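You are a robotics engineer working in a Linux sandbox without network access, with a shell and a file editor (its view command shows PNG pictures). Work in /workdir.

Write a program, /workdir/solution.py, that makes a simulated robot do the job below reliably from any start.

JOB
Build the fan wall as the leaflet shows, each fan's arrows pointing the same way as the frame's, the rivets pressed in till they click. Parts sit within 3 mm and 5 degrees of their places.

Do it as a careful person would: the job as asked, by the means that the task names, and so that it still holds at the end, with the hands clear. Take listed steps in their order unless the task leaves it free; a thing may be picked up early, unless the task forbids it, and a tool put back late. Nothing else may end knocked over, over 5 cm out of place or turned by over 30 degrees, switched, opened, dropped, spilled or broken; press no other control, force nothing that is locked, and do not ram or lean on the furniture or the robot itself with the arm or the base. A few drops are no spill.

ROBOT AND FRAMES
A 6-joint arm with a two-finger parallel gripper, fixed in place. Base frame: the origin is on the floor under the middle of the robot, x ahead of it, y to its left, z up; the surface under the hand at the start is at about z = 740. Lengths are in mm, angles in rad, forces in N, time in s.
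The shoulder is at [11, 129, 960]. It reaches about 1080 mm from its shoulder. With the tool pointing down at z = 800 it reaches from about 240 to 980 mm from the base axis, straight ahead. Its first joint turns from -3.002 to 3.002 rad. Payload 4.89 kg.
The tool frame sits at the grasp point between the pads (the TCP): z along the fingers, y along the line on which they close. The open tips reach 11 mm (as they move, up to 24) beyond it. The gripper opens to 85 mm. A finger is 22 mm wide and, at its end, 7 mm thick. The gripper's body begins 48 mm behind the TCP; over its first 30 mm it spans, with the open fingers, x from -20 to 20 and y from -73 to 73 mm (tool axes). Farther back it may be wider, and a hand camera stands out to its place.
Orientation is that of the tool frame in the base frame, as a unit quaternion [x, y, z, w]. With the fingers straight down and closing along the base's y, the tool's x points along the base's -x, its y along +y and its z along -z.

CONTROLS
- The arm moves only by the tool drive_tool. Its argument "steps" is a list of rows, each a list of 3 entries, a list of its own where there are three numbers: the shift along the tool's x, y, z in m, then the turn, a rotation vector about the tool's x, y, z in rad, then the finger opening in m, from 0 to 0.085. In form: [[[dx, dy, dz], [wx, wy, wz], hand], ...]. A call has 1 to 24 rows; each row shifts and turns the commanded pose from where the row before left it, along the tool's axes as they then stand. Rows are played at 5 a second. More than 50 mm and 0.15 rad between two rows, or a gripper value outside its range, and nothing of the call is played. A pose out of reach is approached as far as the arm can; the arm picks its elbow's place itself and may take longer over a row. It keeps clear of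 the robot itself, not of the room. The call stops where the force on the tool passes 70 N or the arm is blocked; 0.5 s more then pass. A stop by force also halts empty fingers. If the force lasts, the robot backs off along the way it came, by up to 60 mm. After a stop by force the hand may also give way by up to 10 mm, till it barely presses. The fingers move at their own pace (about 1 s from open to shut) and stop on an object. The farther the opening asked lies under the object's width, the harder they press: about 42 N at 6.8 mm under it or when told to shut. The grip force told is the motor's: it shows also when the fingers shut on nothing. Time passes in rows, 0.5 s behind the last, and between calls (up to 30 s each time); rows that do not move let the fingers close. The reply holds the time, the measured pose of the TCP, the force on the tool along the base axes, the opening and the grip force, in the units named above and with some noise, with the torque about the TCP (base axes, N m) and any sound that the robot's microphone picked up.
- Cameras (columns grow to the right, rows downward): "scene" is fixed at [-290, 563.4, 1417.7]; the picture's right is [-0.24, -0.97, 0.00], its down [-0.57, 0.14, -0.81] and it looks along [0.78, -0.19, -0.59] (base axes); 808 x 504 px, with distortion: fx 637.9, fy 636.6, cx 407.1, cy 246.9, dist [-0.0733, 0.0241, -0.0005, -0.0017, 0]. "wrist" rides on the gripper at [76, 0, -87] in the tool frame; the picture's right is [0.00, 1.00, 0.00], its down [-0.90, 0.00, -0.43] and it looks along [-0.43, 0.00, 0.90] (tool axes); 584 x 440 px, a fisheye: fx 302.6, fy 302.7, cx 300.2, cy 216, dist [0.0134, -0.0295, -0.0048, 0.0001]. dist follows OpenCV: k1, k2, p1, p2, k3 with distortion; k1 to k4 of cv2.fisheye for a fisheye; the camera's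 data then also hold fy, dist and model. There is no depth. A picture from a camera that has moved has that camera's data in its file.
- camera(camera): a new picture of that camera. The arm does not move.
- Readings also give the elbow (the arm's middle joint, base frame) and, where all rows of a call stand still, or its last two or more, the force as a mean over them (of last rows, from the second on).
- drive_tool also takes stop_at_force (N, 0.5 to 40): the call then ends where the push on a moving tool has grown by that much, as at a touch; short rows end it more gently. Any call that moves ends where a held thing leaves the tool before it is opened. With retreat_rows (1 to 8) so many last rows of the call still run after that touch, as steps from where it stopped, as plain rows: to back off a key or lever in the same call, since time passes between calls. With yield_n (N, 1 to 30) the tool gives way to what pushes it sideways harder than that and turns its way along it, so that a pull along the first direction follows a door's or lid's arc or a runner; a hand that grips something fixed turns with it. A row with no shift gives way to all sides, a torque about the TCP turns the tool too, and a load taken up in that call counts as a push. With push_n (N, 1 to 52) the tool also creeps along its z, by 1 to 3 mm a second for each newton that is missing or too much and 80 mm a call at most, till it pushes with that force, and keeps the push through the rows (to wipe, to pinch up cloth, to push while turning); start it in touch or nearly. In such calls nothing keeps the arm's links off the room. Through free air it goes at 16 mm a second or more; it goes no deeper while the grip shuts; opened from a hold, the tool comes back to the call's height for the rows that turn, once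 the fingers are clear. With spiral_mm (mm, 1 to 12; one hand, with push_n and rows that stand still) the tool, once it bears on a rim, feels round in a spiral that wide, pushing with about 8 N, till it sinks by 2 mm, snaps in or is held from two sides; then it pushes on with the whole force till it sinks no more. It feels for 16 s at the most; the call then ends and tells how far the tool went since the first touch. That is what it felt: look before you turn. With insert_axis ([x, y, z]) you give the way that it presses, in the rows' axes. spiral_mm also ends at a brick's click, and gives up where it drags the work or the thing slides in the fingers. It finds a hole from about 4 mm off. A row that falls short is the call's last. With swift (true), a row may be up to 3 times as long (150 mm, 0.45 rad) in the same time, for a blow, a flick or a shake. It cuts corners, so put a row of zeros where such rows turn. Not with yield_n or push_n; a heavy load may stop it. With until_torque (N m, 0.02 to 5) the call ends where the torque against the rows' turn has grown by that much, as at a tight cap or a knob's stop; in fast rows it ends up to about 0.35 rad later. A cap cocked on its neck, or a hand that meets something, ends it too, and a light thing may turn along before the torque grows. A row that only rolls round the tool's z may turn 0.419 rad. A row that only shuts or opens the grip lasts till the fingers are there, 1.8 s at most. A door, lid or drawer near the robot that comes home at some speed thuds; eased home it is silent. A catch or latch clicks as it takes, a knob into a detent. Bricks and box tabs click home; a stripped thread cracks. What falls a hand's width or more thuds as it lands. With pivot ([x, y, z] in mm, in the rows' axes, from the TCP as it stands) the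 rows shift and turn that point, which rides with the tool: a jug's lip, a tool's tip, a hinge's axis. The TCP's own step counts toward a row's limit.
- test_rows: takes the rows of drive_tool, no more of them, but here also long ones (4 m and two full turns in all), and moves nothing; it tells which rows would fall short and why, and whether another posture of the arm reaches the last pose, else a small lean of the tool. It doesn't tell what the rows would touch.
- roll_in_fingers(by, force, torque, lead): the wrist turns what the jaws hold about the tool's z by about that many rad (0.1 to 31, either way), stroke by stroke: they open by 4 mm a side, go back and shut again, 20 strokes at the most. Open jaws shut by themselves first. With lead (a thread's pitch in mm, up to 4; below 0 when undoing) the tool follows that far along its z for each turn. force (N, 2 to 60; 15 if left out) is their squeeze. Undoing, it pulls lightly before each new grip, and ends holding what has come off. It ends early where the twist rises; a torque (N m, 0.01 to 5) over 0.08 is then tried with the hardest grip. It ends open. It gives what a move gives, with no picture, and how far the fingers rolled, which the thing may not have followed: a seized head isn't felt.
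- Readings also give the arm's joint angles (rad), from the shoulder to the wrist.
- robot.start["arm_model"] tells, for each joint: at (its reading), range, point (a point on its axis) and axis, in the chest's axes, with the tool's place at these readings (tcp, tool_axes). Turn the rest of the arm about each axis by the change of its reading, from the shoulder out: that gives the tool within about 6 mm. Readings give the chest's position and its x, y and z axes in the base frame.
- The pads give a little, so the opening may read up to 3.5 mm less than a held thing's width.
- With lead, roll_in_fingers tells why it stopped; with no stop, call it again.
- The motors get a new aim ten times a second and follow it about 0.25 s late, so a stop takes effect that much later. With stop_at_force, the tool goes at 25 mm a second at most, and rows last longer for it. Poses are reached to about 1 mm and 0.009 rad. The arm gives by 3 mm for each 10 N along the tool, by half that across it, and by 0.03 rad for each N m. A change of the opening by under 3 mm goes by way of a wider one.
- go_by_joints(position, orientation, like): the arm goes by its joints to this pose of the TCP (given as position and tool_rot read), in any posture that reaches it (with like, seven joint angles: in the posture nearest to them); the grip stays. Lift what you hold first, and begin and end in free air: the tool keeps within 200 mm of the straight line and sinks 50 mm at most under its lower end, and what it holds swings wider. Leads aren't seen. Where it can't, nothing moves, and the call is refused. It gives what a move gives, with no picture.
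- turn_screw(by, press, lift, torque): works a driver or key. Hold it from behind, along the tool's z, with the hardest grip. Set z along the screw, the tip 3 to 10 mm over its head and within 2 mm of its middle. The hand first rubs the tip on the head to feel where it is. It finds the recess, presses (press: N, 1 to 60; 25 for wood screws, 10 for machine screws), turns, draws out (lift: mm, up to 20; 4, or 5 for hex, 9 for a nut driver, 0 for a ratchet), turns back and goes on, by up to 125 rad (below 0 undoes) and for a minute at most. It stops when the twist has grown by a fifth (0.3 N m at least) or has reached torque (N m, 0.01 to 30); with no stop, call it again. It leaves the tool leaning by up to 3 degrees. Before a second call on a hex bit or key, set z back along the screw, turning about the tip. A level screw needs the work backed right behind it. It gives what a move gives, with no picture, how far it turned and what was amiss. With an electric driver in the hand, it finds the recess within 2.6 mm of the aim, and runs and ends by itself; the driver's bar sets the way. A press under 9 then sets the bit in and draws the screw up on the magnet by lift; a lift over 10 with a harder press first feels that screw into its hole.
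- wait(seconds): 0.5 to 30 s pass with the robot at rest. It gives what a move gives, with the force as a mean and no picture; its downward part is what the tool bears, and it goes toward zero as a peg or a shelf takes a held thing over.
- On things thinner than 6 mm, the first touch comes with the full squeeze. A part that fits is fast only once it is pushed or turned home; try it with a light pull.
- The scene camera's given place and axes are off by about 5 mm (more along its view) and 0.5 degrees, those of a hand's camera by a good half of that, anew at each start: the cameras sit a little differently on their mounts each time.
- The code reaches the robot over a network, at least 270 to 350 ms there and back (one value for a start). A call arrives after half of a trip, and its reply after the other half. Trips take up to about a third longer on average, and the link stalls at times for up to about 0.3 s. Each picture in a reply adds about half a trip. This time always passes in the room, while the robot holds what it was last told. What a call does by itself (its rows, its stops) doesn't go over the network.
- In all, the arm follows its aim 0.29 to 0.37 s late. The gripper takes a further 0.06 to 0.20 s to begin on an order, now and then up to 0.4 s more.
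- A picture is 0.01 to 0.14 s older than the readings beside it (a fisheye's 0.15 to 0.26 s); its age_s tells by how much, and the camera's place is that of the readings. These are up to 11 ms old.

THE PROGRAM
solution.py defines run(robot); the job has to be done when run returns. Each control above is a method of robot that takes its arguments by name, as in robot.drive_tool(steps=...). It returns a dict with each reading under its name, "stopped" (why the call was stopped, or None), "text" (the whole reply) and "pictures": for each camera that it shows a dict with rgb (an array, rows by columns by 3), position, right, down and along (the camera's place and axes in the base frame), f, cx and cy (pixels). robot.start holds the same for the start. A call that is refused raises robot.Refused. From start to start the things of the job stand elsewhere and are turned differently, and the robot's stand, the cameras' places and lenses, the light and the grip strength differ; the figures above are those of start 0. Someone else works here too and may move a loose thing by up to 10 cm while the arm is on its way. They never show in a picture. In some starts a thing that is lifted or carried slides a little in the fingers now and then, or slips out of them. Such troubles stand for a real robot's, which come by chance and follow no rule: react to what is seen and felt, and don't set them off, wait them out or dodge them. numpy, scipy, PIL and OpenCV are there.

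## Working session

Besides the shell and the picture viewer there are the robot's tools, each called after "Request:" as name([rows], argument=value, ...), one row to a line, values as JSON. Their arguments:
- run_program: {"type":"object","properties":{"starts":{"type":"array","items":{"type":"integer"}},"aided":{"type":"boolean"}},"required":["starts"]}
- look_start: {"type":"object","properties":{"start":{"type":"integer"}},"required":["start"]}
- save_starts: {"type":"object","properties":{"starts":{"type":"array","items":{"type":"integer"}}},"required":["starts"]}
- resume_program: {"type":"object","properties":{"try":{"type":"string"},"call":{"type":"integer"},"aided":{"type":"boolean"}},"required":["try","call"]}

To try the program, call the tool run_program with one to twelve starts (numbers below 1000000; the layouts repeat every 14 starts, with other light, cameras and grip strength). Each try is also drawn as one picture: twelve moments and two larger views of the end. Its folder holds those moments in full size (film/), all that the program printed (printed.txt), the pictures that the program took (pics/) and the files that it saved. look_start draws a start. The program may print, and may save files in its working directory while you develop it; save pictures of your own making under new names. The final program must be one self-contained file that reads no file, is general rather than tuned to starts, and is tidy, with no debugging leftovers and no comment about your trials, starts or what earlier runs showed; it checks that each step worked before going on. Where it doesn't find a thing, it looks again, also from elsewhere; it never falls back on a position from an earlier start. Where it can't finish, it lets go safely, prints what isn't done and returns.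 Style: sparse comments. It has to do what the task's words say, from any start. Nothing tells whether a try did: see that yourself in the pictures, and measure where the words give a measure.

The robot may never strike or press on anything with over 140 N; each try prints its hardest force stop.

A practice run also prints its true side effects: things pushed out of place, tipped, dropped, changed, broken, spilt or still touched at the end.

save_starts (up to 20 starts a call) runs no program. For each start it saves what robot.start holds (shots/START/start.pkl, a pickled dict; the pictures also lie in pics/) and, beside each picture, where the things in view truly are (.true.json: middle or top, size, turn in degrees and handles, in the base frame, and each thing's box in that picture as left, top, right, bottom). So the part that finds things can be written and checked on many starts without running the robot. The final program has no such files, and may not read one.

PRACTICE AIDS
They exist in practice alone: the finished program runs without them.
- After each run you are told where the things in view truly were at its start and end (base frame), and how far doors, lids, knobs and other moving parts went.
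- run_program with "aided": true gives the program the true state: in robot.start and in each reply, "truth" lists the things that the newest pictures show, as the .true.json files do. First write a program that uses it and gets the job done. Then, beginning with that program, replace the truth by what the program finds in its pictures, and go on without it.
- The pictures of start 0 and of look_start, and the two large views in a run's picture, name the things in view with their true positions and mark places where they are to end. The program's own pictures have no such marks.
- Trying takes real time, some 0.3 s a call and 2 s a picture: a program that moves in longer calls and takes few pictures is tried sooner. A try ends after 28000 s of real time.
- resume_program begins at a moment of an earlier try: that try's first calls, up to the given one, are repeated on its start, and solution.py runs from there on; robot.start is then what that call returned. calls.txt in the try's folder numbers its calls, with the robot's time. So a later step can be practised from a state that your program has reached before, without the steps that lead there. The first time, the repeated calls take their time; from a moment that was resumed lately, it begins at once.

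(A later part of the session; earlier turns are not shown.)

```bash
cd /workdir; ls; wc -l src/*.py; cat src/a_geometry.py src/b_shapes.py
```

```text
dev
pics
runs
shots
solution.py
src
src_v1
start0
v
  124 src/a_geometry.py
  321 src/b_shapes.py
  349 src/c_vision.py
  136 src/d_arm.py
  700 src/e_job.py
   30 src/f_dbg.py
 1660 total
"""Builds the fan wall: three fans, three guards, the top rail and four rivets, in that order.

Lengths are in mm, angles in rad; a pose is a 4 x 4 matrix in the base frame.
"""
from collections import Counter, namedtuple
from copy import copy
from itertools import islice, product

import cv2
import numpy as np
from numpy import cos, pi, radians as deg, sin
from numpy.linalg import inv, norm
from scipy.ndimage import gaussian_filter
from scipy.spatial.transform import Rotation

X, Y, Z = np.eye(3)
TABLE = 740.0


# ---------------------------------------------------------------- geometry

def rot(vector):
    return cv2.Rodrigues(np.asarray(vector, float))[0]


def rotvec(R):
    return Rotation.from_matrix(R).as_rotvec()


def pose(p=(0, 0, 0), R=np.eye(3)):
    T = np.eye(4)
    T[:3, :3], T[:3, 3] = R, p
    return T


def level(p, yaw):
    return pose(p, rot(Z * yaw))


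def down(yaw, lean=0.0):
    """The tool pointing down with its camera on the side away from yaw; a positive lean raises the camera."""
    return rot(Z * yaw) @ np.diag([-1.0, 1, -1]) @ rot(Y * lean)


def apply(T, points):
    return np.asarray(points, float) @ T[:3, :3].T + T[:3, 3]


def shifted(T, by):
    return pose(T[:3, 3] + by, T[:3, :3])


def turned(T, vector, about):
    R = rot(vector)
    return pose(about + R @ (T[:3, 3] - about), R @ T[:3, :3])


def apart(A, B):
    return norm(A[:3, 3] - B[:3, 3]), norm(rotvec(A[:3, :3].T @ B[:3, :3]))


def unit(v):
    return v / (norm(v, axis=-1, keepdims=True) + 1e-9)


def bearing(v):
    return np.arctan2(v[1], v[0])


def toward(yaw):
    return np.array([cos(yaw), sin(yaw), 0])


def wrap(angle):
    return (angle + pi) % (2 * pi) - pi


def ramp(v, low, high):
    return np.clip((v - low) / (high - low), 0, 1)


def box(x, y, z, T=np.eye(4)):
    """A box as its pose and half sizes; a single number for a range means that far to both sides."""
    low, high = np.array([(-r, r) if np.isscalar(r) else r for r in (x, y, z)], float).T
    return T @ pose((low + high) / 2), (high - low) / 2


def first_hit(origin, rays, boxes):
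    """The multiple of each ray at which it first enters a box."""
    first = np.full(len(rays), np.inf)
    for T, half in boxes:
        start, along = (origin - T[:3, 3]) @ T[:3, :3], rays @ T[:3, :3] + 1e-9
        a, b = (-half - start) / along, (half - start) / along
        enter, leave = np.minimum(a, b).max(1), np.maximum(a, b).min(1)
        first = np.where((enter < leave) & (leave > 0), np.minimum(first, enter), first)
    return first


def pack(boxes):
    return np.reshape([T for T, _ in boxes], (-1, 4, 4)), np.reshape([half for _, half in boxes], (-1, 3))


def clearance(balls, packed):
    """The least gap between balls (x, y, z, radius) and boxes."""
    T, half = packed
    local = (balls[None, :, :3] - T[:, None, :3, 3]) @ T[:, :3, :3]
    return (norm(np.maximum(abs(local) - half[:, None], 0), axis=2) - balls[:, 3]).min(initial=999)


def squared(hold, planned):
    """A part's pose in the tool, after the closing pads have centred it and turned it flat."""
    face = hold[:3, :3] @ planned[1, :3]
    hold = turned(hold, np.cross(face, Y), hold[:3, 3])
    return shifted(hold, Y * (planned - hold)[1, 3])


def placed(T, balls):
    return np.c_[apply(T, balls[:, :3]), balls[:, 3]]


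def lowest(T, balls):
    return (placed(T, balls) @ (0, 0, 1, -1)).min()


# ---------------------------------------------------------------- the things

# Weights of red, green and blue that are greater inside an outline than outside it.
PALE, DARK, HOLE = (1, 0, 0), (0, -1, 0), (0, 0, -1)
BLUE, ORANGE, GOLD = (-.7, 0, .7), (.7, -.7, 0), (.5, .8, -.5)


def edge(a, b, face, other, colour, painted, step):
    """Rows of: point, direction, the normals of the two faces that meet there, colour, painted."""
    n = max(1, int(round(norm(b - a) / step)))
    t = np.arange(1, n + 1)[:, None] / (n + 1)
    return np.c_[a + t * (b - a), np.tile(np.r_[unit(b - a), face, other, colour, painted], (n, 1))]


def sides(corners):
    corners = np.array(corners, float)
    return zip(corners, np.roll(corners, -1, 0))


def drawn(corners, z, colour, step=3):
    """The outline of a mark on a top face; corners run anticlockwise."""
    return np.vstack([edge(np.r_[a, z], np.r_[b, z], Z, np.cross(unit(np.r_[b - a, 0]), Z), colour, 1, step)
                      for a, b in sides(corners)])


def prism(corners, low, high, colour, step=5):
    rows, lines = [], list(sides(corners))
    normals = [np.cross(unit(np.r_[b - a, 0]), Z) for a, b in lines]
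    for i, (a, b) in enumerate(lines):
        rows += [edge(np.r_[a, high], np.r_[b, high], Z, normals[i], colour, 0, step),
                 edge(np.r_[a, low], np.r_[b, low], -Z, normals[i], colour, 0, step),
                 edge(np.r_[a, low], np.r_[a, high], normals[i - 1], normals[i], colour, 0,
                      min(step, (high - low) / 3))]
    return np.vstack(rows)


def carried(T, rows):
    vectors = (rows[:, 3:12].reshape(-1, 3) @ T[:3, :3].T).reshape(-1, 9)
    return np.c_[apply(T, rows[:, :3]), vectors, rows[:, 12:]]


def rect(x, y, at=(0, 0)):
    (x0, x1), (y0, y1) = [(-r, r) if np.isscalar(r) else r for r in (x, y)]
    return np.array([(x0, y0), (x1, y0), (x1, y1), (x0, y1)], float) + at


def circle(r, at=(0, 0), n=12):
    a = np.arange(n) * 2 * pi / n
    return r * np.c_[cos(a), sin(a)] + at


def arrow(x, tail, neck, tip, shaft, head):
    return np.array([(-shaft, tail), (shaft, tail), (shaft, neck), (head, neck), (0, tip), (-head, neck),
                     (-shaft, neck)]) + (x, 0)


def spots(xs, ys):
    return np.array([(x, y) for x in xs for y in ys], float)


def both(*values):
    return [s * v for v in values for s in (-1, 1)]


def ring(x, y, step):
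    return np.vstack([np.linspace(a, b, max(2, int(norm(b - a) / step)), endpoint=False)
                      for a, b in sides(rect(x, y))])


def finger_tip(width):
    """How far the fingers reach beyond the TCP."""
    return np.sqrt(57.14 ** 2 - (width / 2 - 4.925) ** 2) - 33.0


def hand_boxes(width):
    w, tip = width / 2, finger_tip(width)
    half = [(11.5, (w - .3, w + 13.5), (tip - 42, tip + .5)), (17, (w, w + 33), (-62, tip - 37)),
            (20, (min(w, 18) - 1, 78), (-95, tip - 52))]
    return [box(x, sorted(s * np.array(y)), z) for x, y, z in half for s in (-1, 1)] + [box(28, 42, (-95, -46))]


def hand_balls(width):
    w, tip = width / 2, finger_tip(width)
    half = [(x, w + 3.5, tip - z, 3.5) for x in (-7.5, 0, 7.5) for z in (3.5, 11, 21, 33)]
    half += [(x, w + 6.5, tip - z, 6.5) for x in both(1.5) for z in (13.5, 22, 31)]
    half += [(x, y, z, r) for x in both(7) for y, z, r in (
        (w + 9, tip - 45, 10), (w + 26, tip - 50, 11), (w / 2 + 9, -55, 14), (w / 2 + 40, -60, 15), (60, -80, 17))]
    body = [(0, 0, -z, 46) for z in (92, 130, 165)] + [(0, 0, -z, 53) for z in (205, 245, 280)]
    body += [(83, 0, -101, 33), (55, 0, -125, 16), (-45, 0, -130, 26)]
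    return np.vstack([half, np.array(half) * (1, -1, 1, 1), body])


Slot = namedtuple('Slot', 'name shape T entry tip release')


class Grip:
    """The tool's pose on a part; only an exact grip serves to fit the part."""

    def __init__(self, T, width, opening, cost=0.0, exact=False):
        self.T, self.width, self.opening, self.cost, self.exact = T, width, opening, cost, exact


class Shape:
    """Twins are turns that change nothing; alikes are turns that change little but matter."""

    def __init__(self, name, look, boxes, edges, symmetry=1, alikes=()):
        self.name, self.look, self.boxes, self.rows, self.grips = name, look, boxes, edges, []
        self.twins = [level((0, 0, 0), 2 * pi * i / symmetry) for i in range(symmetry)]
        self.alikes = [np.eye(4), *alikes]
        self.balls = np.vstack([self.fill(T, half) for T, half in boxes])
        self.corners = np.vstack([apply(T, half * list(product((-1, 1), repeat=3))) for T, half in boxes])

    @staticmethod
    def fill(T, half):
        r = min(half.min(), 12)
        axes = [np.linspace(r - h, h - r, int(np.ceil((h - r) / max(r, 6))) + 1) for h in half]
        points = np.stack(np.meshgrid(*axes), -1).reshape(-1, 3)
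        return np.c_[apply(T, points), np.full(len(points), r)]

    def edges(self, eye):
        return self.rows

    def take(self, tips, width, opening, cost, exact):
        """Adds a grip, with the hand either way round."""
        for twin in self.twins if len(self.twins) == 2 else self.twins[:1]:
            for roll in (0, pi):
                T = twin @ tips @ level(-finger_tip(width) * Z, roll)
                if not any(np.allclose(T, grip.T) for grip in self.grips):
                    self.grips.append(Grip(T, width, opening, cost, exact))


class Rivet(Shape):
    """Round things have outlines that depend on where they are seen from."""

    def edges(self, eye):
        front = unit(eye * (1, 1, 0))
        rows = []
        for side in both(np.cross(Z, front)):
            rows += [edge(8.5 * side - 5.5 * Z, 8.5 * side + 5.5 * Z, front, side, ORANGE, 1, 2),
                     edge(2.6 * side - 20 * Z, 2.6 * side - 7 * Z, front, side, ORANGE, 1, 2)]
        for r, z, n, face in ((8.3, 6.25, 24, Z), (8.3, -6.25, 24, -Z), (.6, -24.75, 8, -Z)):
            rows += [edge(np.r_[a, z], np.r_[b, z], face, unit(np.r_[a + b, 0]), ORANGE, 0, 9)
                     for a, b in sides(circle(r, n=n))]
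        rows = np.vstack(rows)
        return rows[(rows[:, 15] > 0) | ((rows[:, 6:9] @ eye > 0) != (rows[:, 9:12] @ eye > 0))]


BAYS, HOLES, ROW = (-98, 0, 98), (-147, -49, 49, 147), 12
POSTS = ((-170, -138.5), (-57.5, -40.5), (40.5, 57.5), (138.5, 170))
UPRIGHT, FLIP = pose(R=rot(X * pi / 2)), pose(R=rot(X * pi))
BOARD = pose((0, -96, 1), rot(X * deg(63)))

QUARTERS = [pose(R=rot(Y * pi / 2 * i)) for i in (1, 2, 3)]

FRAME = Shape('frame', 'pale', [box(180, 55, (0, 4))] + [box(x, (-21.5, 35.5), (4, 85)) for x in POSTS], np.vstack(
    [drawn(rect(180, 55), 4, PALE, 12)] + [drawn(rect(x, (-21.5, 35.5)), 85, PALE, 5) for x in POSTS]
    + [drawn(rect(3.65, 3.65, (x, ROW)), 85, DARK) for x in HOLES]
    + [drawn(arrow(x, -51, -38.2, -25.3, 3.6, 11.1), 4, DARK, 4) for x in BAYS]))
FAN = Shape('fan', 'dark', [box(40, 19, 40)], np.vstack(
    [prism(rect(40, 19), -40, 40, DARK, 7)] + [drawn(arrow(x, -14, 0, 15.5, 4.3, 12), 40, PALE) for x in both(20.3)]
    + [carried(FLIP, drawn(rect(2.2, 8.3, (x, 0)), 40, GOLD)) for x in (-8, 0, 8)]),
    alikes=QUARTERS + [FLIP @ T for T in [np.eye(4)] + QUARTERS])
GUARD = Shape('guard', 'pale', [box(40, 2.5, 40), box(13, 2.5, (40, 57))], carried(UPRIGHT, prism(
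    [(-40, -40), (40, -40), (40, 40), (13, 40), (13, 57), (-13, 57), (-13, 40), (-40, 40)], -2.5, 2.5, PALE, 7)),
    2, QUARTERS)
RAIL = Shape('top rail', 'blue', [box(170, 15, (0, 10)), box(27, 7, (26, 36)), box(26, 5, (10, 26))], np.vstack(
    [prism(rect(170, 15), 0, 10, BLUE, 8), prism(rect(27, 7), 26, 36, HOLE)]
    + [drawn(circle(3.1, (x, 0), 8), 10, HOLE) for x in both(49, 147, 161.5)]), 2,
    [turned(np.eye(4), X * pi / 4 * i, 5 * Z) for i in range(1, 8)])
RIVET = Rivet('rivet', 'orange', [box(6, 6, 6.25), box(1.8, 1.8, (-24.75, -6))], None, 24)
RACK = Shape('rack', 'dark', [box(46, 63, (0, 6)), box(42, 53, (6, 19))], prism(rect(46, 63), 0, 6, DARK), 2)
HOLDER = Shape('holder', 'dark', [box(88, 20, (0, 26))], prism(rect(88, 20), 0, 26, DARK), 2)
LEAFLET = Shape('leaflet', 'pale',
                [box(210, 96.5, (0, 3)), box(210, (0, 297), 2, BOARD), box(150, (-20, 90), (0, 130))],
                np.vstack([drawn(rect(210, 96.5), 2, PALE, 12),
                           carried(BOARD, prism(rect(210, (0, 297)), -1, 1, PALE, 12))]))


class Rest:
    """Ways for a shape to rest on the table that look alike from above, by their marks (look, height, spots)."""

    def __init__(self, shape, ways, period, marks, cell=3.0, turn=deg(5), least=0.62):
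        self.shape, self.ways, self.period, self.marks = shape, ways, period, marks
        self.T, self.cell, self.turn, self.least = ways[0], cell, turn, least

    def take(self, tips, yaw, leans, width, opening, cost=0.0, exact=True):
        """Adds grips with the fingertips at this point, closing across yaw; leans (degrees) point toward yaw."""
        for lean in deg(leans):
            point = np.r_[tips[:2], max(tips[2], 1.8 + 11 * abs(sin(lean)))]
            self.shape.take(inv(self.T) @ pose(point, down(yaw + pi, lean)), width, opening, cost, exact)


def tumbled(height, *turns, spins=2):
    return [level(height * Z, 2 * pi * i / spins) @ pose(R=rot(turn)) for turn in turns for i in range(spins)]


FAN_ARROWS = np.vstack([spots(both(20.3), (-10, -5, 1, 6)), spots(both(14.5, 26), [3])])
FRAME_STANDS = Rest(FRAME, tumbled(0, 0 * Z), 2 * pi, [
    ('pale', 85, spots(both(49, 146, 163), (-14, -2, 28))),
    ('clear', 4, ring(189, 64, 45)),
    ('pale', 4, spots(both(25, 70, 125, 174), both(49))),
    ('ever pale', 4, spots(both(25, 70, 125), both(30)))], 4, deg(2), 0.55)
FAN_STANDS = Rest(FAN, tumbled(40, 0 * Z), pi, [
    ('dark', 80, np.vstack([spots((-36, 0, 36), (-14, 0, 14)), spots(both(11, 30), (-12, -6, 14))])),
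    ('pale', 80, FAN_ARROWS),
    ('clear', 80, ring(46, 25, 20))], 2.5, least=0.55)
GUARD_STANDS = Rest(GUARD, [pose(46 * Z)], pi, [
    ('pale', 86, spots(both(18, 27, 37), [0])),
    ('pale', 103, spots((-10, 0, 10), [0])),
    ('ever dim', 86, np.vstack([spots(both(20, 35), both(7)), spots(both(44), (0, 0))])),
    ('ever dim', 103, spots((-8, 8), both(7)))], 1.5, deg(3))
RAIL_LIES = Rest(RAIL, [pose()], pi, [
    ('blue', 10, spots(both(65, 100, 130, 165), both(9))),
    ('clear', 10, np.vstack([spots(both(60, 110, 160), both(22)), spots(both(177), (-8, 0, 8))])),
    ('dark', 36, spots((-20, 0, 20), [0]))], 3, deg(2))
RIVET_LIES = Rest(RIVET, [pose(8.5 * Z, rot(-Y * pi / 2))], 2 * pi, [
    ('ever orange', 8.5, spots((-3, 3), (-5, 0, 5))),
    ('ever orange', 8.5, spots((11, 15, 19), [0])),
    ('ever grey', 8.5, np.vstack([spots((14, 20), both(7)), spots([-13], (-5, 0, 5)), spots([0], both(14))])),
    ('clear', 8.5, circle(24, (9, 0), 10))], 1.5, deg(8), 0.55)
RACK_STANDS = Rest(RACK, [pose()], pi, [
    ('ever dark', 6, spots((-40, -15, 15, 40), both(22, 58))),
    ('ever dark', 6, spots(both(42), both(15, 30))),
    ('clear', 6, ring(53, 70, 25))], 3, deg(3))
HOLDER_STANDS = Rest(HOLDER, [pose()], pi, [
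    ('dark', 26, spots(both(10, 45, 82), both(14))),
    ('clear', 26, ring(95, 27, 22))], 3, deg(3))
LEAFLET_STANDS = Rest(LEAFLET, tumbled(0, 0 * Z), 2 * pi, [
    ('pale', 10, spots(np.linspace(-200, 200, 11), [-91])),
    ('clear', 0, spots(np.linspace(-200, 200, 11), [-108])),
    ('pale', 80, spots(both(203, 203), [-55])),
    ('ever pale', 2, spots(both(202), (-70, -20, 30, 85))),
    ('clear', 2, spots(both(222), (-90, -60, -20, 30)))], 5, deg(2), 0.55)
FAN_FLAT = Rest(FAN, tumbled(19, X * pi / 2, -X * pi / 2, spins=4), pi / 2, [
    ('dark', 38, np.vstack([ring(37, 37, 18), circle(26, n=8)])),
    ('clear', 38, ring(47, 47, 20))], 2.5, least=0.55)
FAN_ON_SIDE = Rest(FAN, tumbled(40, Y * pi / 2, -Y * pi / 2, Y * pi), pi, [
    ('dark', 80, spots((-36, -20, 0, 20, 36), (-14, 0, 14))),
    ('clear', 80, ring(46, 25, 20))], 2.5, least=0.55)
GUARD_FLAT = Rest(GUARD, tumbled(2.5, -X * pi / 2, spins=4), pi / 2, [
    ('ever pale', 5, ring(37.5, 37.5, 12)),
    ('clear', 5, np.vstack([spots(both(46), both(22, 36)), spots(both(22, 36), both(46))]))], 2, deg(4), 0.55)
RAIL_ON_SIDE = Rest(RAIL, [level((0, 0, 15), a) @ pose(5 * Y, rot(X * pi / 2)) for a in (0, pi)], pi, [
    ('blue', 30, spots(both(10, 65, 100, 130, 165), [0])),
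    ('clear', 30, np.vstack([spots(both(60, 110, 160), both(12)), spots(both(177), [0])]))], 3, deg(1.5))
RIVET_ON_HEAD = Rest(RIVET, [shifted(FLIP, 6.25 * Z)], 0.1, [
    ('ever orange', 12.5, circle(6, n=8)),
    ('ever orange', 26, spots([0], [0])),
    ('clear', 6, circle(15, n=10))], 1.5, 0.1)

for lean in (0, 12, 24, 36, 45):
    FAN_STANDS.take((0, 0, 46 + 12 * ramp(lean, 24, 45)), 0, both(lean), 38, 58, (lean / 15) ** 1.5)
for close, width, opening in ((Y, 38, 58), (X, 80, 85), (Z, 80, 85)):
    for angle in deg(np.arange(0, 360, 15)):
        ahead = rot(close * angle) @ np.roll(close, 1)
        short = max(-3, abs(ahead) @ (40, 19, 40) - 42)
        FAN.take(pose(-short * ahead, np.c_[np.cross(close, ahead), close, ahead]), width, opening, width / 25, False)
for lean in (0, 10, 20, 30):
    GUARD_STANDS.take((0, 0, 88.5 + 11 * sin(deg(lean))), 0, both(lean), 5, 24, lean / 10)
for lean in (35, 45, 52):
    GUARD_FLAT.take((0, 49 - 11 * cos(deg(lean)), 0), -pi / 2, [lean], 26, 42, 8)
GUARD_FLAT.take((0, 52, 0), -pi / 2, both(0, 18), 26, 42, 5, False)
for place, yaw in (((0, 0, 0), pi / 2), ((27, 0, 0), 0), ((-27, 0, 0), 0)):
    GUARD_FLAT.take(place, yaw, both(0, 18, 36, 52), 80, 85, 3 + abs(place[0]) / 10, False)
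RAIL_LIES.take((0, 0, 15), 0, both(0, 12, 24), 14, 38)
for angle in deg(np.arange(-105, 106, 15)):
    ahead = rot(X * angle) @ -Z
    RAIL.take(pose(31 * Z + 5 * ahead, np.c_[np.cross(X, ahead), X, ahead]), 54, 74, 3, False)
for lean in (30, 35, 40, 45):
    RIVET_LIES.take((12.2 - 11 * cos(deg(lean)), 0, 0), 0, [lean], 17, 32, abs(lean - 35) / 5)
for yaw in deg(np.arange(0, 360, 15)):
    RIVET_LIES.take((9 * sin(yaw) ** 2, 0, 0), yaw, (0, 20, 35, 45, 52), 17 + 14 * sin(yaw) ** 2,
                    32 + 16 * sin(yaw) ** 2, 2 + 3 * abs(sin(2 * yaw)), False)
for yaw in deg(np.arange(0, 360, 30)):
    RIVET_ON_HEAD.take(4 * toward(yaw), yaw, (35, 45), 17, 32, 6, False)

STOPOVERS = {FAN: [FAN_STANDS.T, *FAN_ON_SIDE.ways[:4:2], *FAN_FLAT.ways[::4]], GUARD: [GUARD_FLAT.T],
             RAIL: [RAIL_LIES.T, RAIL_ON_SIDE.T], RIVET: [RIVET_LIES.T]}
RESTS = [FRAME_STANDS, LEAFLET_STANDS, RAIL_LIES, FAN_STANDS, RACK_STANDS, GUARD_STANDS, HOLDER_STANDS, RIVET_LIES,
         FAN_FLAT, FAN_ON_SIDE, GUARD_FLAT, RAIL_ON_SIDE, RIVET_ON_HEAD]
STOCK = {RAIL: 1, FAN: 3, RACK: 1, GUARD: 3, HOLDER: 1, RIVET: 4}
CROSS = [(0, 0), (1.5, 0), (-1.5, 0), (0, 1.5), (0, -1.5), (3, 0), (-3, 0)]
OFFSETS = {FAN: CROSS, GUARD: CROSS, RAIL: CROSS,
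           RIVET: [(0, y) for y in (0, *both(1.3, 2.6))] + [(x, 0) for x in both(1.3)]}
ENTRY_FORCE = {FAN: 5, GUARD: 4, RAIL: 6, RIVET: 4}
PRESSED = TABLE + 100.7
SLOTS = ([Slot(f'fan {i + 1}', FAN, pose((x, ROW, 44)), 81, -40 * Z, 16) for i, x in enumerate(BAYS)]
         + [Slot(f'guard {i + 1}', GUARD, pose((x, -14.5, 44)), 81, -40 * Z, 13) for i, x in enumerate(BAYS)]
         + [Slot('the top rail', RAIL, pose((0, ROW, 85)), 9, 0 * Z, 14)]
         + [Slot(f'rivet {i + 1}', RIVET, pose((x, ROW, 108.7)), 11, -24.75 * Z, 9) for i, x in enumerate(HOLES)])


def laying(shape, way, grip):
    """The pose over the table in which this grip lets a part go so that it rests in this way, if there is one."""
    poses = [way @ twin for twin in shape.twins if (way @ twin @ grip.T)[2, 2] < -0.55]
    if not poses:
        return None
    T = min(poses, key=lambda T: abs((T @ grip.T)[2, 1]))
    drop = max(0, 1.5 - lowest(T @ grip.T, hand_balls(grip.width)))
    return shifted(T, drop * Z) if drop < 4 else None


class Thing:
    """A thing is askew if it doesn't simply rest on the table."""

    def __init__(self, shape, T, askew=False):
        self.shape, self.T, self.askew = shape, T, askew
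        self.slot, self.share, self.support = None, 0.0, 0

    def boxes(self, grow=0.0):
        own = self.shape.boxes + ([box(8.5, 8.5, 6.25)] if self.shape is RIVET and grow >= 0 else [])
        return [(self.T @ T, half + grow) for T, half in own]

    def moved(self, T):
        return Thing(self.shape, T, self.askew)


def boxes_of(things, grow=0.0):
    return [b for thing in things for b in thing.boxes(grow)]
```

```bash
cd /workdir; cat src/d_arm.py src/f_dbg.py; cat dev/build.py dev/ed.py
```

```text
# ---------------------------------------------------------------- moving

class Upset(Exception):
    """A step went wrong in a way that calls for a new look."""


class Stuck(Upset):
    """A step can't be done the way things lie."""


class Arm:
    def __init__(self, robot):
        self.robot, self.bias, self.snapped = robot, np.zeros(3), False
        self.base = np.add(robot.start['chest position'], robot.start['arm_model']['point'][0])
        self.read(robot.start)
        self.aim, self.opening, self.trouble = self.T, 85.0, None

    def read(self, reply):
        self.T = pose(reply['position'] + self.bias, Rotation.from_quat(reply['tool_rot']).as_matrix())
        self.width, self.stopped = reply['width'], reply['stopped']
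        self.force, self.torque = np.array(reply['ft_force']), np.array(reply['torque'])
        self.snapped |= any(line.startswith('heard') and ('snap' in line or 'click' in line)
                            for line in reply['text'].splitlines())
        note(reply)  #dbg

    def posture(self, T):
        """The first and last joint angles, how far the arm is stretched, and balls round its links."""
        z = T[:3, 2]
        wrist = T[:3, 3] - 242.1 * z - self.base
        first = bearing(wrist) - np.arcsin(134 / max(norm(wrist[:2]), 135))
        out, side = toward(first), toward(first + pi / 2)
        link = unit(np.cross(z, side))
        joint = wrist - 100 * link
        stretch = np.hypot(joint @ out, joint[2])
        last = np.arctan2(np.cross(-link, T[:3, 0]) @ z, -link @ T[:3, 0])
        if stretch > 813 or abs(last) > 2.98 or joint @ out < 220:
            return None
        rise = np.arctan2(joint[2], joint @ out) + np.arccos((425 ** 2 + stretch ** 2 - 392 ** 2) / (850 * stretch))
        elbow = 425 * (cos(rise) * out + sin(rise) * Z)
        points = np.vstack([np.linspace(elbow, joint - 127 * side, 7), np.linspace(wrist, joint - 45 * link, 3),
                            np.linspace(joint, joint - 160 * side, 4), elbow + 70 * side, elbow + 140 * side])
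        return first, last, stretch, np.c_[points + self.base, np.full(len(points), 54)]

    def within_reach(self, T, radius=np.inf):
        inward = unit((self.base - T[:3, 3]) * (1, 1, 0))
        T = shifted(T, inward * max(0, norm((T[:3, 3] - self.base)[:2]) - radius))
        for step in both(*range(0, 400, 4)):
            posture = self.posture(shifted(T, step * inward))
            if posture and posture[2] < 810:
                return shifted(T, step * inward)
        return T

    def split(self, T):
        """An orientation as its lean from the vertical and its yaw, wound as the last joint has it."""
        axis = np.cross(-Z, T[:3, 2])
        lean = unit(axis) * np.arctan2(norm(axis), -T[2, 2])
        yaw, out = bearing(rot(-lean) @ -T[:3, 0]), bearing(T[:3, 3] - self.base)
        posture = self.posture(T)
        near = posture[0] - posture[1] if posture else out - 0.2
        return np.r_[lean, near + wrap(yaw - near)]

    def line(self, A, B, step=42.0):
        a, b = self.split(A), self.split(B)
        if apart(A, B)[1] < 0.1 and abs(b[3] - a[3]) > pi and not (self.posture(A) and self.posture(B)):
            b[3] = a[3] + wrap(b[3] - a[3])
        turn = norm((b - a)[:3]) + abs(b[3] - a[3])
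        n = max(1, int(np.ceil(max(apart(A, B)[0] / step, turn * 310 / step))))
        mix = np.linspace(np.r_[A[:3, 3], a], np.r_[B[:3, 3], b], n + 1)[1:]
        return [pose(m[:3], rot(m[3:6]) @ down(m[6])) for m in mix]

    def play(self, path, **options):
        """Drives through the poses; tells whether the last was reached."""
        for i in range(0, len(path), 24):
            rows, last, before = [], self.aim, self.T
            for T in path[i:i + 24]:
                step = inv(last) @ T
                shift, turn = np.round(step[:3, 3] / 1000, 4), np.round(rotvec(step[:3, :3]), 4)
                rows.append([shift.tolist(), turn.tolist(), self.opening / 1000])
                last = last @ pose(1000 * shift, rot(turn))
            try:
                self.read(self.robot.drive_tool(steps=rows, **options))
            except self.robot.Refused as refusal:
                raise Upset(f'a move was refused: {refusal}')
            if len(rows) > 1 or norm(rows[0][0]) > 0: log('   ', len(rows), options or '', 'at', self.T[:3, 3], 'err', self.T[:3, 3] - last[:3, 3], 1000 * rotvec(self.T[:3, :3] @ last[:3, :3].T), 'F', self.force, 'M', 100 * self.torque, 'w', self.width)  #dbg
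            if self.stopped and 'stop_at_force' in options and 'as much as was asked' in self.stopped:
                way = unit(last[:3, 3] - self.aim[:3, 3])
                self.aim = shifted(self.aim, way * ((self.T - before)[:3, 3] @ way))
                return False
            if self.stopped or apart(self.T, last)[0] > 25:
                self.aim, passed = self.T, np.argmin([sum(apart(T, self.T) * np.array([1, 300])) for T in path])
                self.trouble = path[max(0, passed - 3)][:3, 3]
                raise Upset(self.stopped or 'the arm fell short')
            self.aim = last
            if len(rows) > 8 and not options:
                error = self.T[:3, 3] - last[:3, 3], rotvec(self.T[:3, :3] @ last[:3, :3].T)
                self.aim = shifted(turned(last, 0.2 * error[1], last[:3, 3]), 0.2 * error[0])
        return True

    def go(self, *poses, step=42.0):
        path = []
        for T in poses:
            last = path[-1] if path else self.aim
            if max(apart(last, T)) > 1e-3:
                path += self.line(last, T, step) + [T]
        self.play(path)

    def feel(self, by, force, step=4.0):
        """A straight move that ends at a touch; tells whether it went all the way."""
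        n = int(np.ceil(norm(by) / step))
        return self.play([shifted(self.aim, by * (i + 1) / n) for i in range(n)], stop_at_force=force)

    def sink(self, height, force, step=4.0):
        """Lowers the tool to this height, past touches that give way; tells whether it got there."""
        for _ in range(4):
            before = self.T[2, 3]
            if before < height + 0.5 or self.feel(Z * (height - before), force, step):
                return True
            if before - self.T[2, 3] < 0.8:
                break
        return False

    def settle(self, T, point=(0, 0, 0), within=0.55):
        """Goes to the pose and takes out the arm's own error, at a point that rides with the tool."""
        self.go(shifted(T, self.aim[:3, 3] - self.T[:3, 3]) if apart(self.T, T)[0] < 25 else T)
        for gain in (0.8, 0.6, 0.5, 0.4, 0.4):
            miss = apply(T, point) - apply(self.T, point)
            if norm(miss * (1, 1, 0.6)) < within:
                break
            self.play([shifted(self.aim, gain * miss)])

    def fingers(self, opening):
        self.opening = float(opening)
        self.play([self.aim])
        self.play([self.aim])




DBG = dict(truth=[], call=0, file=None)  #dbg
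def log(*a):  #dbg
    DBG['file'] = DBG['file'] or open('log.txt', 'w')  #dbg
    print(*[np.round(x, 1).tolist() if isinstance(x, np.ndarray) else x for x in a], file=DBG['file'], flush=True)  #dbg
def note(reply):  #dbg
    extra = [l for l in reply['text'].split('\n') if l.split(':')[0] not in ('time_s', 'mean force', 'position', 'tool_rot', 'ft_force', 'torque', 'width', 'grip_force', 'joint angles', 'elbow', 'chest position', 'chest axes', "joints allow a turn about the tool's z of") and 'as was asked' not in l]  #dbg
    DBG['time'] = reply['time_s']  #dbg
    if extra and reply['time_s'] > 0: log('   >>', str(extra)[:400])  #dbg
def seen(bench, view):  #dbg
    import pickle  #dbg
    log('  look', bench.pictures, 't', DBG['time'], 'w', bench.arm.width); DBG['bias'] = bench.arm.bias  #dbg
    with open('looks.pkl', 'ab') as f: pickle.dump(dict(n=bench.pictures, fix=bench.mount.fix, w=bench.arm.width, held=bench.held and bench.things.index(bench.held), truth=DBG['truth'], things=[(t.shape.name, t.T, t.slot and t.slot.name, t.askew) for t in bench.things]), f)  #dbg
def tell(t):  #dbg
    names = {'frame': 'fan frame', 'fan': 'bay fan', 'guard': 'finger guard', 'top rail': 'top rail', 'rivet': 'push rivet', 'rack': 'guard rack', 'holder': 'rivet holder', 'leaflet': 'leaflet'}  #dbg
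    p = apply(t.T, (0, 0, {'rivet': -9.25, 'guard': 8.5, 'top rail': 18, 'frame': 47, 'rack': 9.5, 'holder': 13}.get(t.shape.name, 0)))  #dbg
    s = '%s(%s%.0f) q%.2f %s' % (t.shape.name, 'askew ' * t.askew, np.degrees(np.arccos(np.clip(t.T[2, 2], -1, 1))), t.share, np.round(p, 1).tolist())  #dbg
    c = [u for u in DBG['truth'] if u['name'] == names[t.shape.name]]  #dbg
    if c:  #dbg
        u = min(c, key=lambda u: norm(p - u['centre']))  #dbg
        s += ' truth%s tilt %s' % (np.round(u['centre'] - p + DBG['bias'], 1).tolist(), u['tilt'])  #dbg
    return s  #dbg
_run = run  #dbg
def run(robot):  #dbg
    class Tap:  #dbg
        def __getattr__(self, name): return getattr(robot, name)  #dbg
        def camera(self, **k):  #dbg
            r = robot.camera(**k); DBG['truth'] = r.get('truth', []); return r  #dbg
    _run(Tap())  #dbg
import sys,glob
s=''.join(open(f).read() for f in sorted(glob.glob('/workdir/src/[a-f]_*.py')))
if 'final' in sys.argv: s='\n'.join(l for l in s.split('\n') if not l.endswith('#dbg')).rstrip()+'\n'
compile(s,'solution.py','exec'); open('/workdir/solution.py','w').write(s); print(s.count('\n'),'lines')
A,B,C,D,E,F=['/workdir/src/'+n for n in ('a_geometry.py','b_shapes.py','c_vision.py','d_arm.py','e_job.py','f_dbg.py')]
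def sub(path, old, new):
    s=open(path).read()
    assert s.count(old)==1, (path, s.count(old), old[:70])
    open(path,'w').write(s.replace(old,new))
def span(path, first, nxt, new):
    s=open(path).read()
    assert s.count(first)==1, (path, s.count(first), first)
    i=s.index(first); j=s.index(nxt,i+1) if nxt else len(s)
    open(path,'w').write(s[:i]+new+s[j:])
```

```bash
cd /workdir; sed -n 1,360p src/e_job.py
```

```text
# ---------------------------------------------------------------- the bench

class Bench:
    """What is known to be on the table, and looks and moves that keep clear of it."""

    def __init__(self, robot):
        self.robot, self.arm, self.mount = robot, Arm(robot), Mount()
        self.things, self.pictures = [], 0
        self.frame = self.mat = self.ahead = self.middle = None
        self.held = self.hold = self.width = None

    def others(self, *but):
        return [t for t in self.things if t not in but and t is not self.held]

    def obstacles(self, *but):
        return pack(boxes_of(self.others(*but)))

    def loose(self, shape):
        return [t for t in self.others() if t.shape is shape and not t.slot]

    def look(self):
        arm = self.arm
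        arm.play([arm.aim])
        view = View(self.robot.camera(camera='wrist')['pictures']['wrist'], self.mount, arm.width)
        self.pictures += 1
        shift = (view.tool - arm.T)[:3, 3] / min(self.pictures, 12)
        arm.bias, arm.T = arm.bias + shift, shifted(arm.T, shift)
        if self.held:
            self.held.T = view.tool @ self.hold
            view.hand += self.held.boxes(1.5)
        seen(self, view)  #dbg
        return view

    def gap(self, T, balls, boxes):
        """The least gap between the robot and the boxes at this pose; None if it can't be taken."""
        posture = self.arm.posture(T)
        if posture is None:
            return None
        balls = np.vstack([placed(T, balls), posture[3]])
        return clearance(balls, boxes) if (balls[:, 2] - balls[:, 3]).min() > TABLE + 0.5 else -99.0

    def riding(self):
        carried = [placed(self.hold, self.held.shape.balls)] if self.held else []
        return np.vstack([hand_balls(np.clip(self.arm.width, 0, 85))] + carried)

    def shortfall(self, poses, balls, boxes, bound):
        """By how much a way through the poses comes too close to something."""
        ends = [(T, self.gap(T, balls, boxes) or 0) for T in (poses[0], poses[-1])]
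        worst, joint = 0.0, self.arm.posture(poses[0])[1]
        for A, B in zip(poses, poses[1:]):
            for T in self.arm.line(A, B, 24):
                gap = self.gap(T, balls, boxes)
                if gap is None or abs(self.arm.posture(T)[1] - joint) > 1:
                    return np.inf
                joint = self.arm.posture(T)[1]
                need = min([24] + [g - 2 + 0.2 * norm((T - E)[:2, 3]) for E, g in ends])
                worst = max(worst, need - gap + (50 if gap < min(need, 1) else 0))
                if worst >= bound:
                    return worst
        return worst

    def travel(self, goal):
        """Goes up, across and down, as low as is safe."""
        arm, balls, boxes = self.arm, self.riding(), self.obstacles()
        start = arm.aim if arm.posture(arm.aim) else arm.within_reach(arm.aim)

        def raised(T, height, radius=np.inf):
            return arm.within_reach(shifted(T, Z * max(0, TABLE + height - lowest(T, balls))), radius)

        distance, angle = apart(start, goal)
        ways = [[start, goal]] if distance < 70 and angle < 0.3 else []
        ways += [[start, raised(start, h), raised(start, h, r), raised(goal, h, r), raised(goal, h), goal]
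                 for r in (np.inf, 720, 560) for h in (130, 170, 220, 300)]
        best, least = None, 50
        for way in ways:
            short = self.shortfall(way, balls, boxes, least)
            if short < least:
                best, least = way, short
            if least == 0:
                break
        if best is None:
            raise Stuck('no clear way')
        log('  travel', [w is best for w in ways].index(True), 'short %.1f' % least, 'to', goal[:3, 3])  #dbg
        arm.go(*best[:-1])
        self.check_grip()
        arm.go(goal)
        self.check_grip()

    def holds(self):
        return self.arm.width > self.width - min(0.5 * self.width, 16)

    def check_grip(self):
        if self.held and not self.holds():
            self.arm.trouble = self.arm.T[:3, 3]
            raise Upset(f'the {self.held.shape.name} has slipped out')

    def peek(self, point, distance, yaw, outward=0, sideways=0):
        """A slanting picture of a point (degrees), from nearer to the base where the arm can't get there."""
        out, boxes = bearing(point - self.arm.base), self.obstacles()
        for tilt in deg(np.arange(outward, 55, 12)):
            R = rot(toward(out - pi / 2) * tilt + toward(out) * deg(sideways)) @ down(out + deg(yaw), deg(-14))
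            sight = R @ rot(Y * deg(-18))[:, 2]
            T = pose(point - distance * sight - R @ Mount.nominal[:3, 3], R)
            if (self.gap(T, self.riding(), boxes) or 0) > 25 and placed(T, self.riding())[:, 2].min() > TABLE + 60:
                self.travel(T)
                return [self.look()]
        return []

    def sweep(self, bearings=range(-48, 49, 16)):
        views = []
        for out in self.ahead + deg(bearings):
            R = down(out - pi / 2, deg(-14))
            eye = self.arm.base * (1, 1, 0) + 730 * toward(out) + (TABLE + 470) * Z
            self.travel(pose(eye - R @ Mount.nominal[:3, 3], R))
            views.append(self.look())
        return views

    def survey(self):
        """Finds the frame, measures the camera's mount on it, and finds all the rest."""
        self.arm.fingers(85)
        plan = Plan([View(self.robot.camera(camera='scene')['pictures']['scene'])], self.arm.base, 1050, 10, [])
        spokes = plan.grid - self.arm.base
        mat = (np.nan_to_num(plan.layer('clear', 0)) > 0.6) & (norm(spokes[..., :2], axis=2) < 1050)
        self.ahead = np.median(bearing(spokes[mat].T)) if mat.any() else bearing(self.arm.T[:3, 3])
        self.middle = (self.arm.base + 720 * toward(self.ahead)) * (1, 1, 0) + TABLE * Z
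        views = []
        for bearings in (range(-48, 49, 16), range(72, -73, -16)):
            views += self.sweep(bearings)
            self.things = find(views, [LEAFLET_STANDS], self.middle, 700, windows=(6, 4, 3, 2))
            for frame in find(views, [FRAME_STANDS], self.middle, 700, self.things, 2, (6, 4, 3, 2)):
                self.things.append(frame)
                close = self.calibrate(frame, views)
                if close:
                    self.frame = frame
                    for leaflet in self.loose(LEAFLET):
                        fit(views, leaflet, ON_TABLE, [frame])
                    self.take_stock(views, self.middle, 750, False)
                    self.map_mat(views + close)
                    return True
                self.things.remove(frame)
        return False

    def calibrate(self, frame, views):
        centre, others = frame.T[:3, 3] + 50 * Z, self.others(frame)
        close = [v for yaw in (120, 30, -60, -150) for v in self.peek(centre, 270, yaw)]
        close += self.peek(centre, 280, -90, 35)
        for found in find(close, [FRAME_STANDS], frame.T[:3, 3], 130, others, 1, (8, 6, 4)):
            frame.T = found.T
            for pictures in (close, close + views):
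                fit(pictures, frame, (8, 8, 0.5, 0.001, 0.001, 0.1), others, windows=(8, 6, 4, 3, 2, 2),
                    mount=self.mount)
            log('calibrated', len(close), self.mount.fix[:3, 3], 1000 * rotvec(self.mount.fix[:3, :3]), tell(frame))  #dbg
            if frame.share > 0.7:
                return close
            self.mount.fix = np.eye(4)
        return []

    def take_stock(self, views, centre, reach, close):
        """Adds the things that the pictures show and that aren't accounted for."""
        for shape, count in STOCK.items():
            missing, found = count - sum(t.shape is shape for t in self.things), []
            for rack in self.loose(RACK) if shape is GUARD and missing else []:
                found = find(views, [GUARD_STANDS], rack.T[:3, 3], 70, self.things, missing)
                found = [t for t in found if t.share > 0.58]
            if len(found) < missing:
                rests = [r for r in RESTS if r.shape is shape]
                found += find(views, rests, centre, reach, self.things + found, missing - len(found))
            found = [t for t in found if t.share > (0.25 if shape is RIVET and not close else 0.55)]
            sure = [t for t in found if t.share > 0.7]
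            if close and shape.grips and len(sure) < missing:
                for thing in find_askew(views, shape, centre, reach, self.things + sure):
                    log('  askew', tell(thing))  #dbg
                    rivals = [t for t in found if overlaps(t, [thing], 0.5)]
                    if thing.share > 0.58 and thing.support > max([35] + [1.25 * t.support for t in rivals]):
                        found = ranked([t for t in found if t not in rivals] + [thing])[:missing]
            self.things += found
            for t in found: log('  stock', tell(t))  #dbg

    def recount(self, views, centre, reach, close):
        """Forgets loose things that the pictures don't show where they were, and takes stock anew."""
        self.confirm(self.frame, views)
        near = [t for t in self.others() if t.shape in STOCK and not t.slot
                and norm((t.T[:3, 3] - centre)[:2]) < reach - 60]
        lost = [t for t in near if not self.confirm(t, views)]
        self.things = [t for t in self.things if t not in lost]
        self.take_stock(views, centre, reach, close)
        self.things += [t for t in lost if not t.shape.grips and not self.loose(t.shape)]

    def views_of(self, point, distance=340):
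        slants = (-90, 0, 30), (-90, 36, 0), (-90, 0, -30), (0, -24, 0)
        return [v for slant in slants for v in self.peek(point * (1, 1, 0) + TABLE * Z, distance, *slant)]

    def look_around(self, point):
        views = self.views_of(point)
        if views:
            self.recount(views, point * (1, 1, 0) + TABLE * Z, 260, True)

    def hunt(self, shape, near):
        """Searches the whole table for a part, at last piece by piece."""
        self.recount(self.sweep(), self.middle, 750, False)
        places = [self.arm.base + r * toward(self.ahead + deg(a)) for r in (600, 880) for a in range(-36, 37, 18)]
        for place in sorted(places, key=lambda p: norm((p - near)[:2])):
            if not self.loose(shape):
                self.look_around(place)

    def map_mat(self, views):
        """How far each place is from the mat's edge and from things on it that are not parts."""
        plan = Plan(views, self.middle, 700, 5, [])
        mat, corner = (np.nan_to_num(plan.layer('clear', 0)) > 0.8).astype(np.uint8), plan.grid[0, 0, :2]
        for part in (t for t in self.things if t.shape.grips):
            for x, y, _, r in placed(part.T, part.shape.balls):
                cv2.circle(mat, np.rint(((x, y) - corner) / 5).astype(int).tolist(), int(r / 5 + 4), 1, -1)
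        mat[[0, -1]] = mat[:, [0, -1]] = 0
        self.mat = corner, 5 * cv2.distanceTransform(mat, cv2.DIST_L2, 3)

    def room_on_mat(self, points):
        corner, room = self.mat
        i, j = np.clip(np.rint((points[:, :2] - corner) / 5).astype(int), 0, len(room) - 1).T
        return room[j, i].min()

    def confirm(self, thing, views, windows=(6, 4, 2, 2)):
        """Corrects a thing's place if the pictures show it about where it was."""
        trials = []
        for alike in thing.shape.alikes:
            trials.append(thing.moved(thing.T @ alike))
            fit(views, trials[-1], 0.3 * np.array(ASKEW) if thing.askew else ON_TABLE, self.others(thing),
                windows=windows)
            if trials[0].share > 0.8:
                break
        trial = max(trials, key=lambda t: t.support + 12 * (t is trials[0]))
        log('  confirm', tell(trial), 'moved %.1f' % apart(trial.T, thing.T)[0], trials.index(trial))  #dbg
        there = trial.share > (0.48 if thing is self.frame else 0.56)
        if there:
            self.move(thing, trial.T)
        return there

    def move(self, thing, T):
        for part in self.things if thing is self.frame else []:
            if part.slot:
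                part.T = T @ inv(thing.T) @ part.T
        thing.T = T

    def track_frame(self, views):
        if self.confirm(self.frame, views):
            return
        centre = self.frame.T[:3, 3]
        views = [v for slant in ((-90, 0, 0), (0, 0, 0), (90, 12, 0)) for v in self.peek(centre, 380, *slant)]
        if not self.confirm(self.frame, views):
            for found in find(views, [FRAME_STANDS], centre, 135, self.loose(LEAFLET), 1, (6, 4, 3, 2)):
                if found.share > 0.5:
                    self.move(self.frame, found.T)
        raise Upset('the frame had to be looked for')


# ---------------------------------------------------------------- the job

class Planner(Bench):
    """Chooses parts, grips, and places to set a part down where it has to be taken a second time."""

    def __init__(self, robot):
        super().__init__(robot)
        self.misses = Counter()

    def rate(self, poses, widths, boxes, least):
        """What it costs to take these poses; infinite if one is out of reach or too close to something."""
        balls, cost = np.vstack([hand_balls(w) for w in widths]), 0.0
        for T in poses:
            gap = self.gap(T, balls, boxes)
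            if gap is None or gap < least:
                return np.inf
            _, last, stretch, _ = self.arm.posture(T)
            strain = 0.07 * max(0, stretch - 785, 330 - stretch) + 8 * max(0, abs(last) - 2.6)
            cost = max(cost, 0.35 * max(0, 13 - gap) + strain)
        return cost

    def rate_pick(self, T, grip, boxes, least):
        T = T @ grip.T
        if T[2, 2] > -0.5:
            return np.inf
        poses = [T, shifted(T, 20 * Z), T @ pose(-18 * Z), T @ pose(-36 * Z)]
        lean = np.arccos(min(1, -T[2, 2]))
        return self.rate(poses, (grip.width, grip.opening), boxes, least) + lean * (2 if T[2, 0] > 0 else 5)

    def best_seat(self, slot, G, width, boxes):
        """The cheapest way to bring a part, held like this, into its place: cost, seat in the frame, and how
        far above it the fingers have to let go."""
        for short in (0, 6, 12) if slot.entry > 50 else [0]:
            options = []
            for seat in (slot.T @ twin for twin in slot.shape.twins):
                T = shifted(self.frame.T @ seat @ G, short * Z)
                if T[2, 2] < -0.45:
                    poses = [shifted(T, Z * (slot.entry + 6 - short)), T, T @ pose(-20 * Z)]
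                    cost = self.rate(poses, (width, width + slot.release), boxes, 0.5)
                    along = abs(T[:3, 2] @ self.frame.T[:3, 0]) if slot.shape is RIVET else 0
                    options += [(cost + 8 * along + short, seat, short)] if cost < np.inf else []
            if options:
                return min(options, key=lambda o: o[0])
        return None

    def plan(self, slot):
        """A part, a grip, and the stopover that is needed if that grip doesn't suit the part's place."""
        shape, parts = slot.shape, self.loose(slot.shape)
        boxes, final, picks = self.obstacles(*parts), {}, []
        for grip in (g for g in shape.grips if g.exact):
            seat = self.best_seat(slot, grip.T, grip.width, boxes)
            if seat:
                final[grip] = seat[0]
        for part in parts:
            if shape is RIVET:
                part.T = max((part.T @ twin for twin in shape.twins), key=lambda T: T[2, 0])
            boxes = self.obstacles(part)
            for grip in shape.grips:
                rating = self.rate_pick(part.T, grip, boxes, 1.0)
                if rating < np.inf:
                    cost = grip.cost + rating + self.misses[part] + 4 * self.misses[part, grip]
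                    picks.append((cost - 40 * part.askew, part, grip, rating))
        picks.sort(key=lambda p: p[0])
        least, best = np.inf, None
        for cost, part, grip, rating in picks:
            cost += final.get(grip, np.inf) + 8 * (rating > 7)
            if cost < least:
                least, best = cost, (part, grip, None)
        for detour, way, onward in self.detours(shape, {g: g.cost + cost for g, cost in final.items()}):
            spots = {}
            for cost, part, grip, _ in picks[:60]:
                if cost + detour < least and laying(shape, way, grip) is not None:
                    if part not in spots:
                        spots[part] = list(islice(self.spots(part, way, onward), 120))
                    stop = self.stopover(part, grip, way, spots[part])
                    if stop:
                        least, best = cost + detour, (part, grip, stop)
        return best

    @staticmethod
    def detours(shape, wanted):
        """Ways to lay a part down, each with the cost of going on from there and the grips to go on with."""
        ways = dict(enumerate(STOPOVERS[shape]))
        while wanted:
            further = {}
            for i, way in list(ways.items()):
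                onward = [g for g in sorted(wanted, key=wanted.get) if (way @ g.T)[2, 2] < -0.6
                          and lowest(way @ g.T, hand_balls(g.width)) > 0.5]
                if onward:
                    cost = 12 + 2 * min(i, 2) + wanted[onward[0]]
                    yield cost, ways.pop(i), [g for g in onward[:12] if wanted[g] < wanted[onward[0]] + 5]
                    for g in shape.grips:
                        if laying(shape, way, g) is not None:
                            further[g] = min(further.get(g, np.inf), cost + g.cost)
            wanted = further

    def spots(self, part, way, onward=()):
        """Free places and turns on the mat, near ones first, from which one of these grips can take the part."""
        boxes = self.obstacles(part)
        places = [self.middle + (x, y, 0) for x, y in product(range(-480, 481, 30), repeat=2)]
        places = [p for p in places if 480 < norm((p - self.arm.base)[:2]) < 840 and self.room_on_mat(p[None]) > 40]
        places.sort(key=lambda p: norm(p - part.T[:3, 3]) - 4 * min(self.room_on_mat(p[None]), 100))
        for place, yaw in product(places[:90], deg(np.arange(0, 360, 20))):
            balls = placed(level(place, yaw) @ way, part.shape.balls)
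            if self.room_on_mat(balls) > 20 and clearance(balls, boxes) > 25 and (
                    not onward or any(self.rate_pick(level(place, yaw) @ way, g, boxes, 13) < 3 for g in onward)):
```

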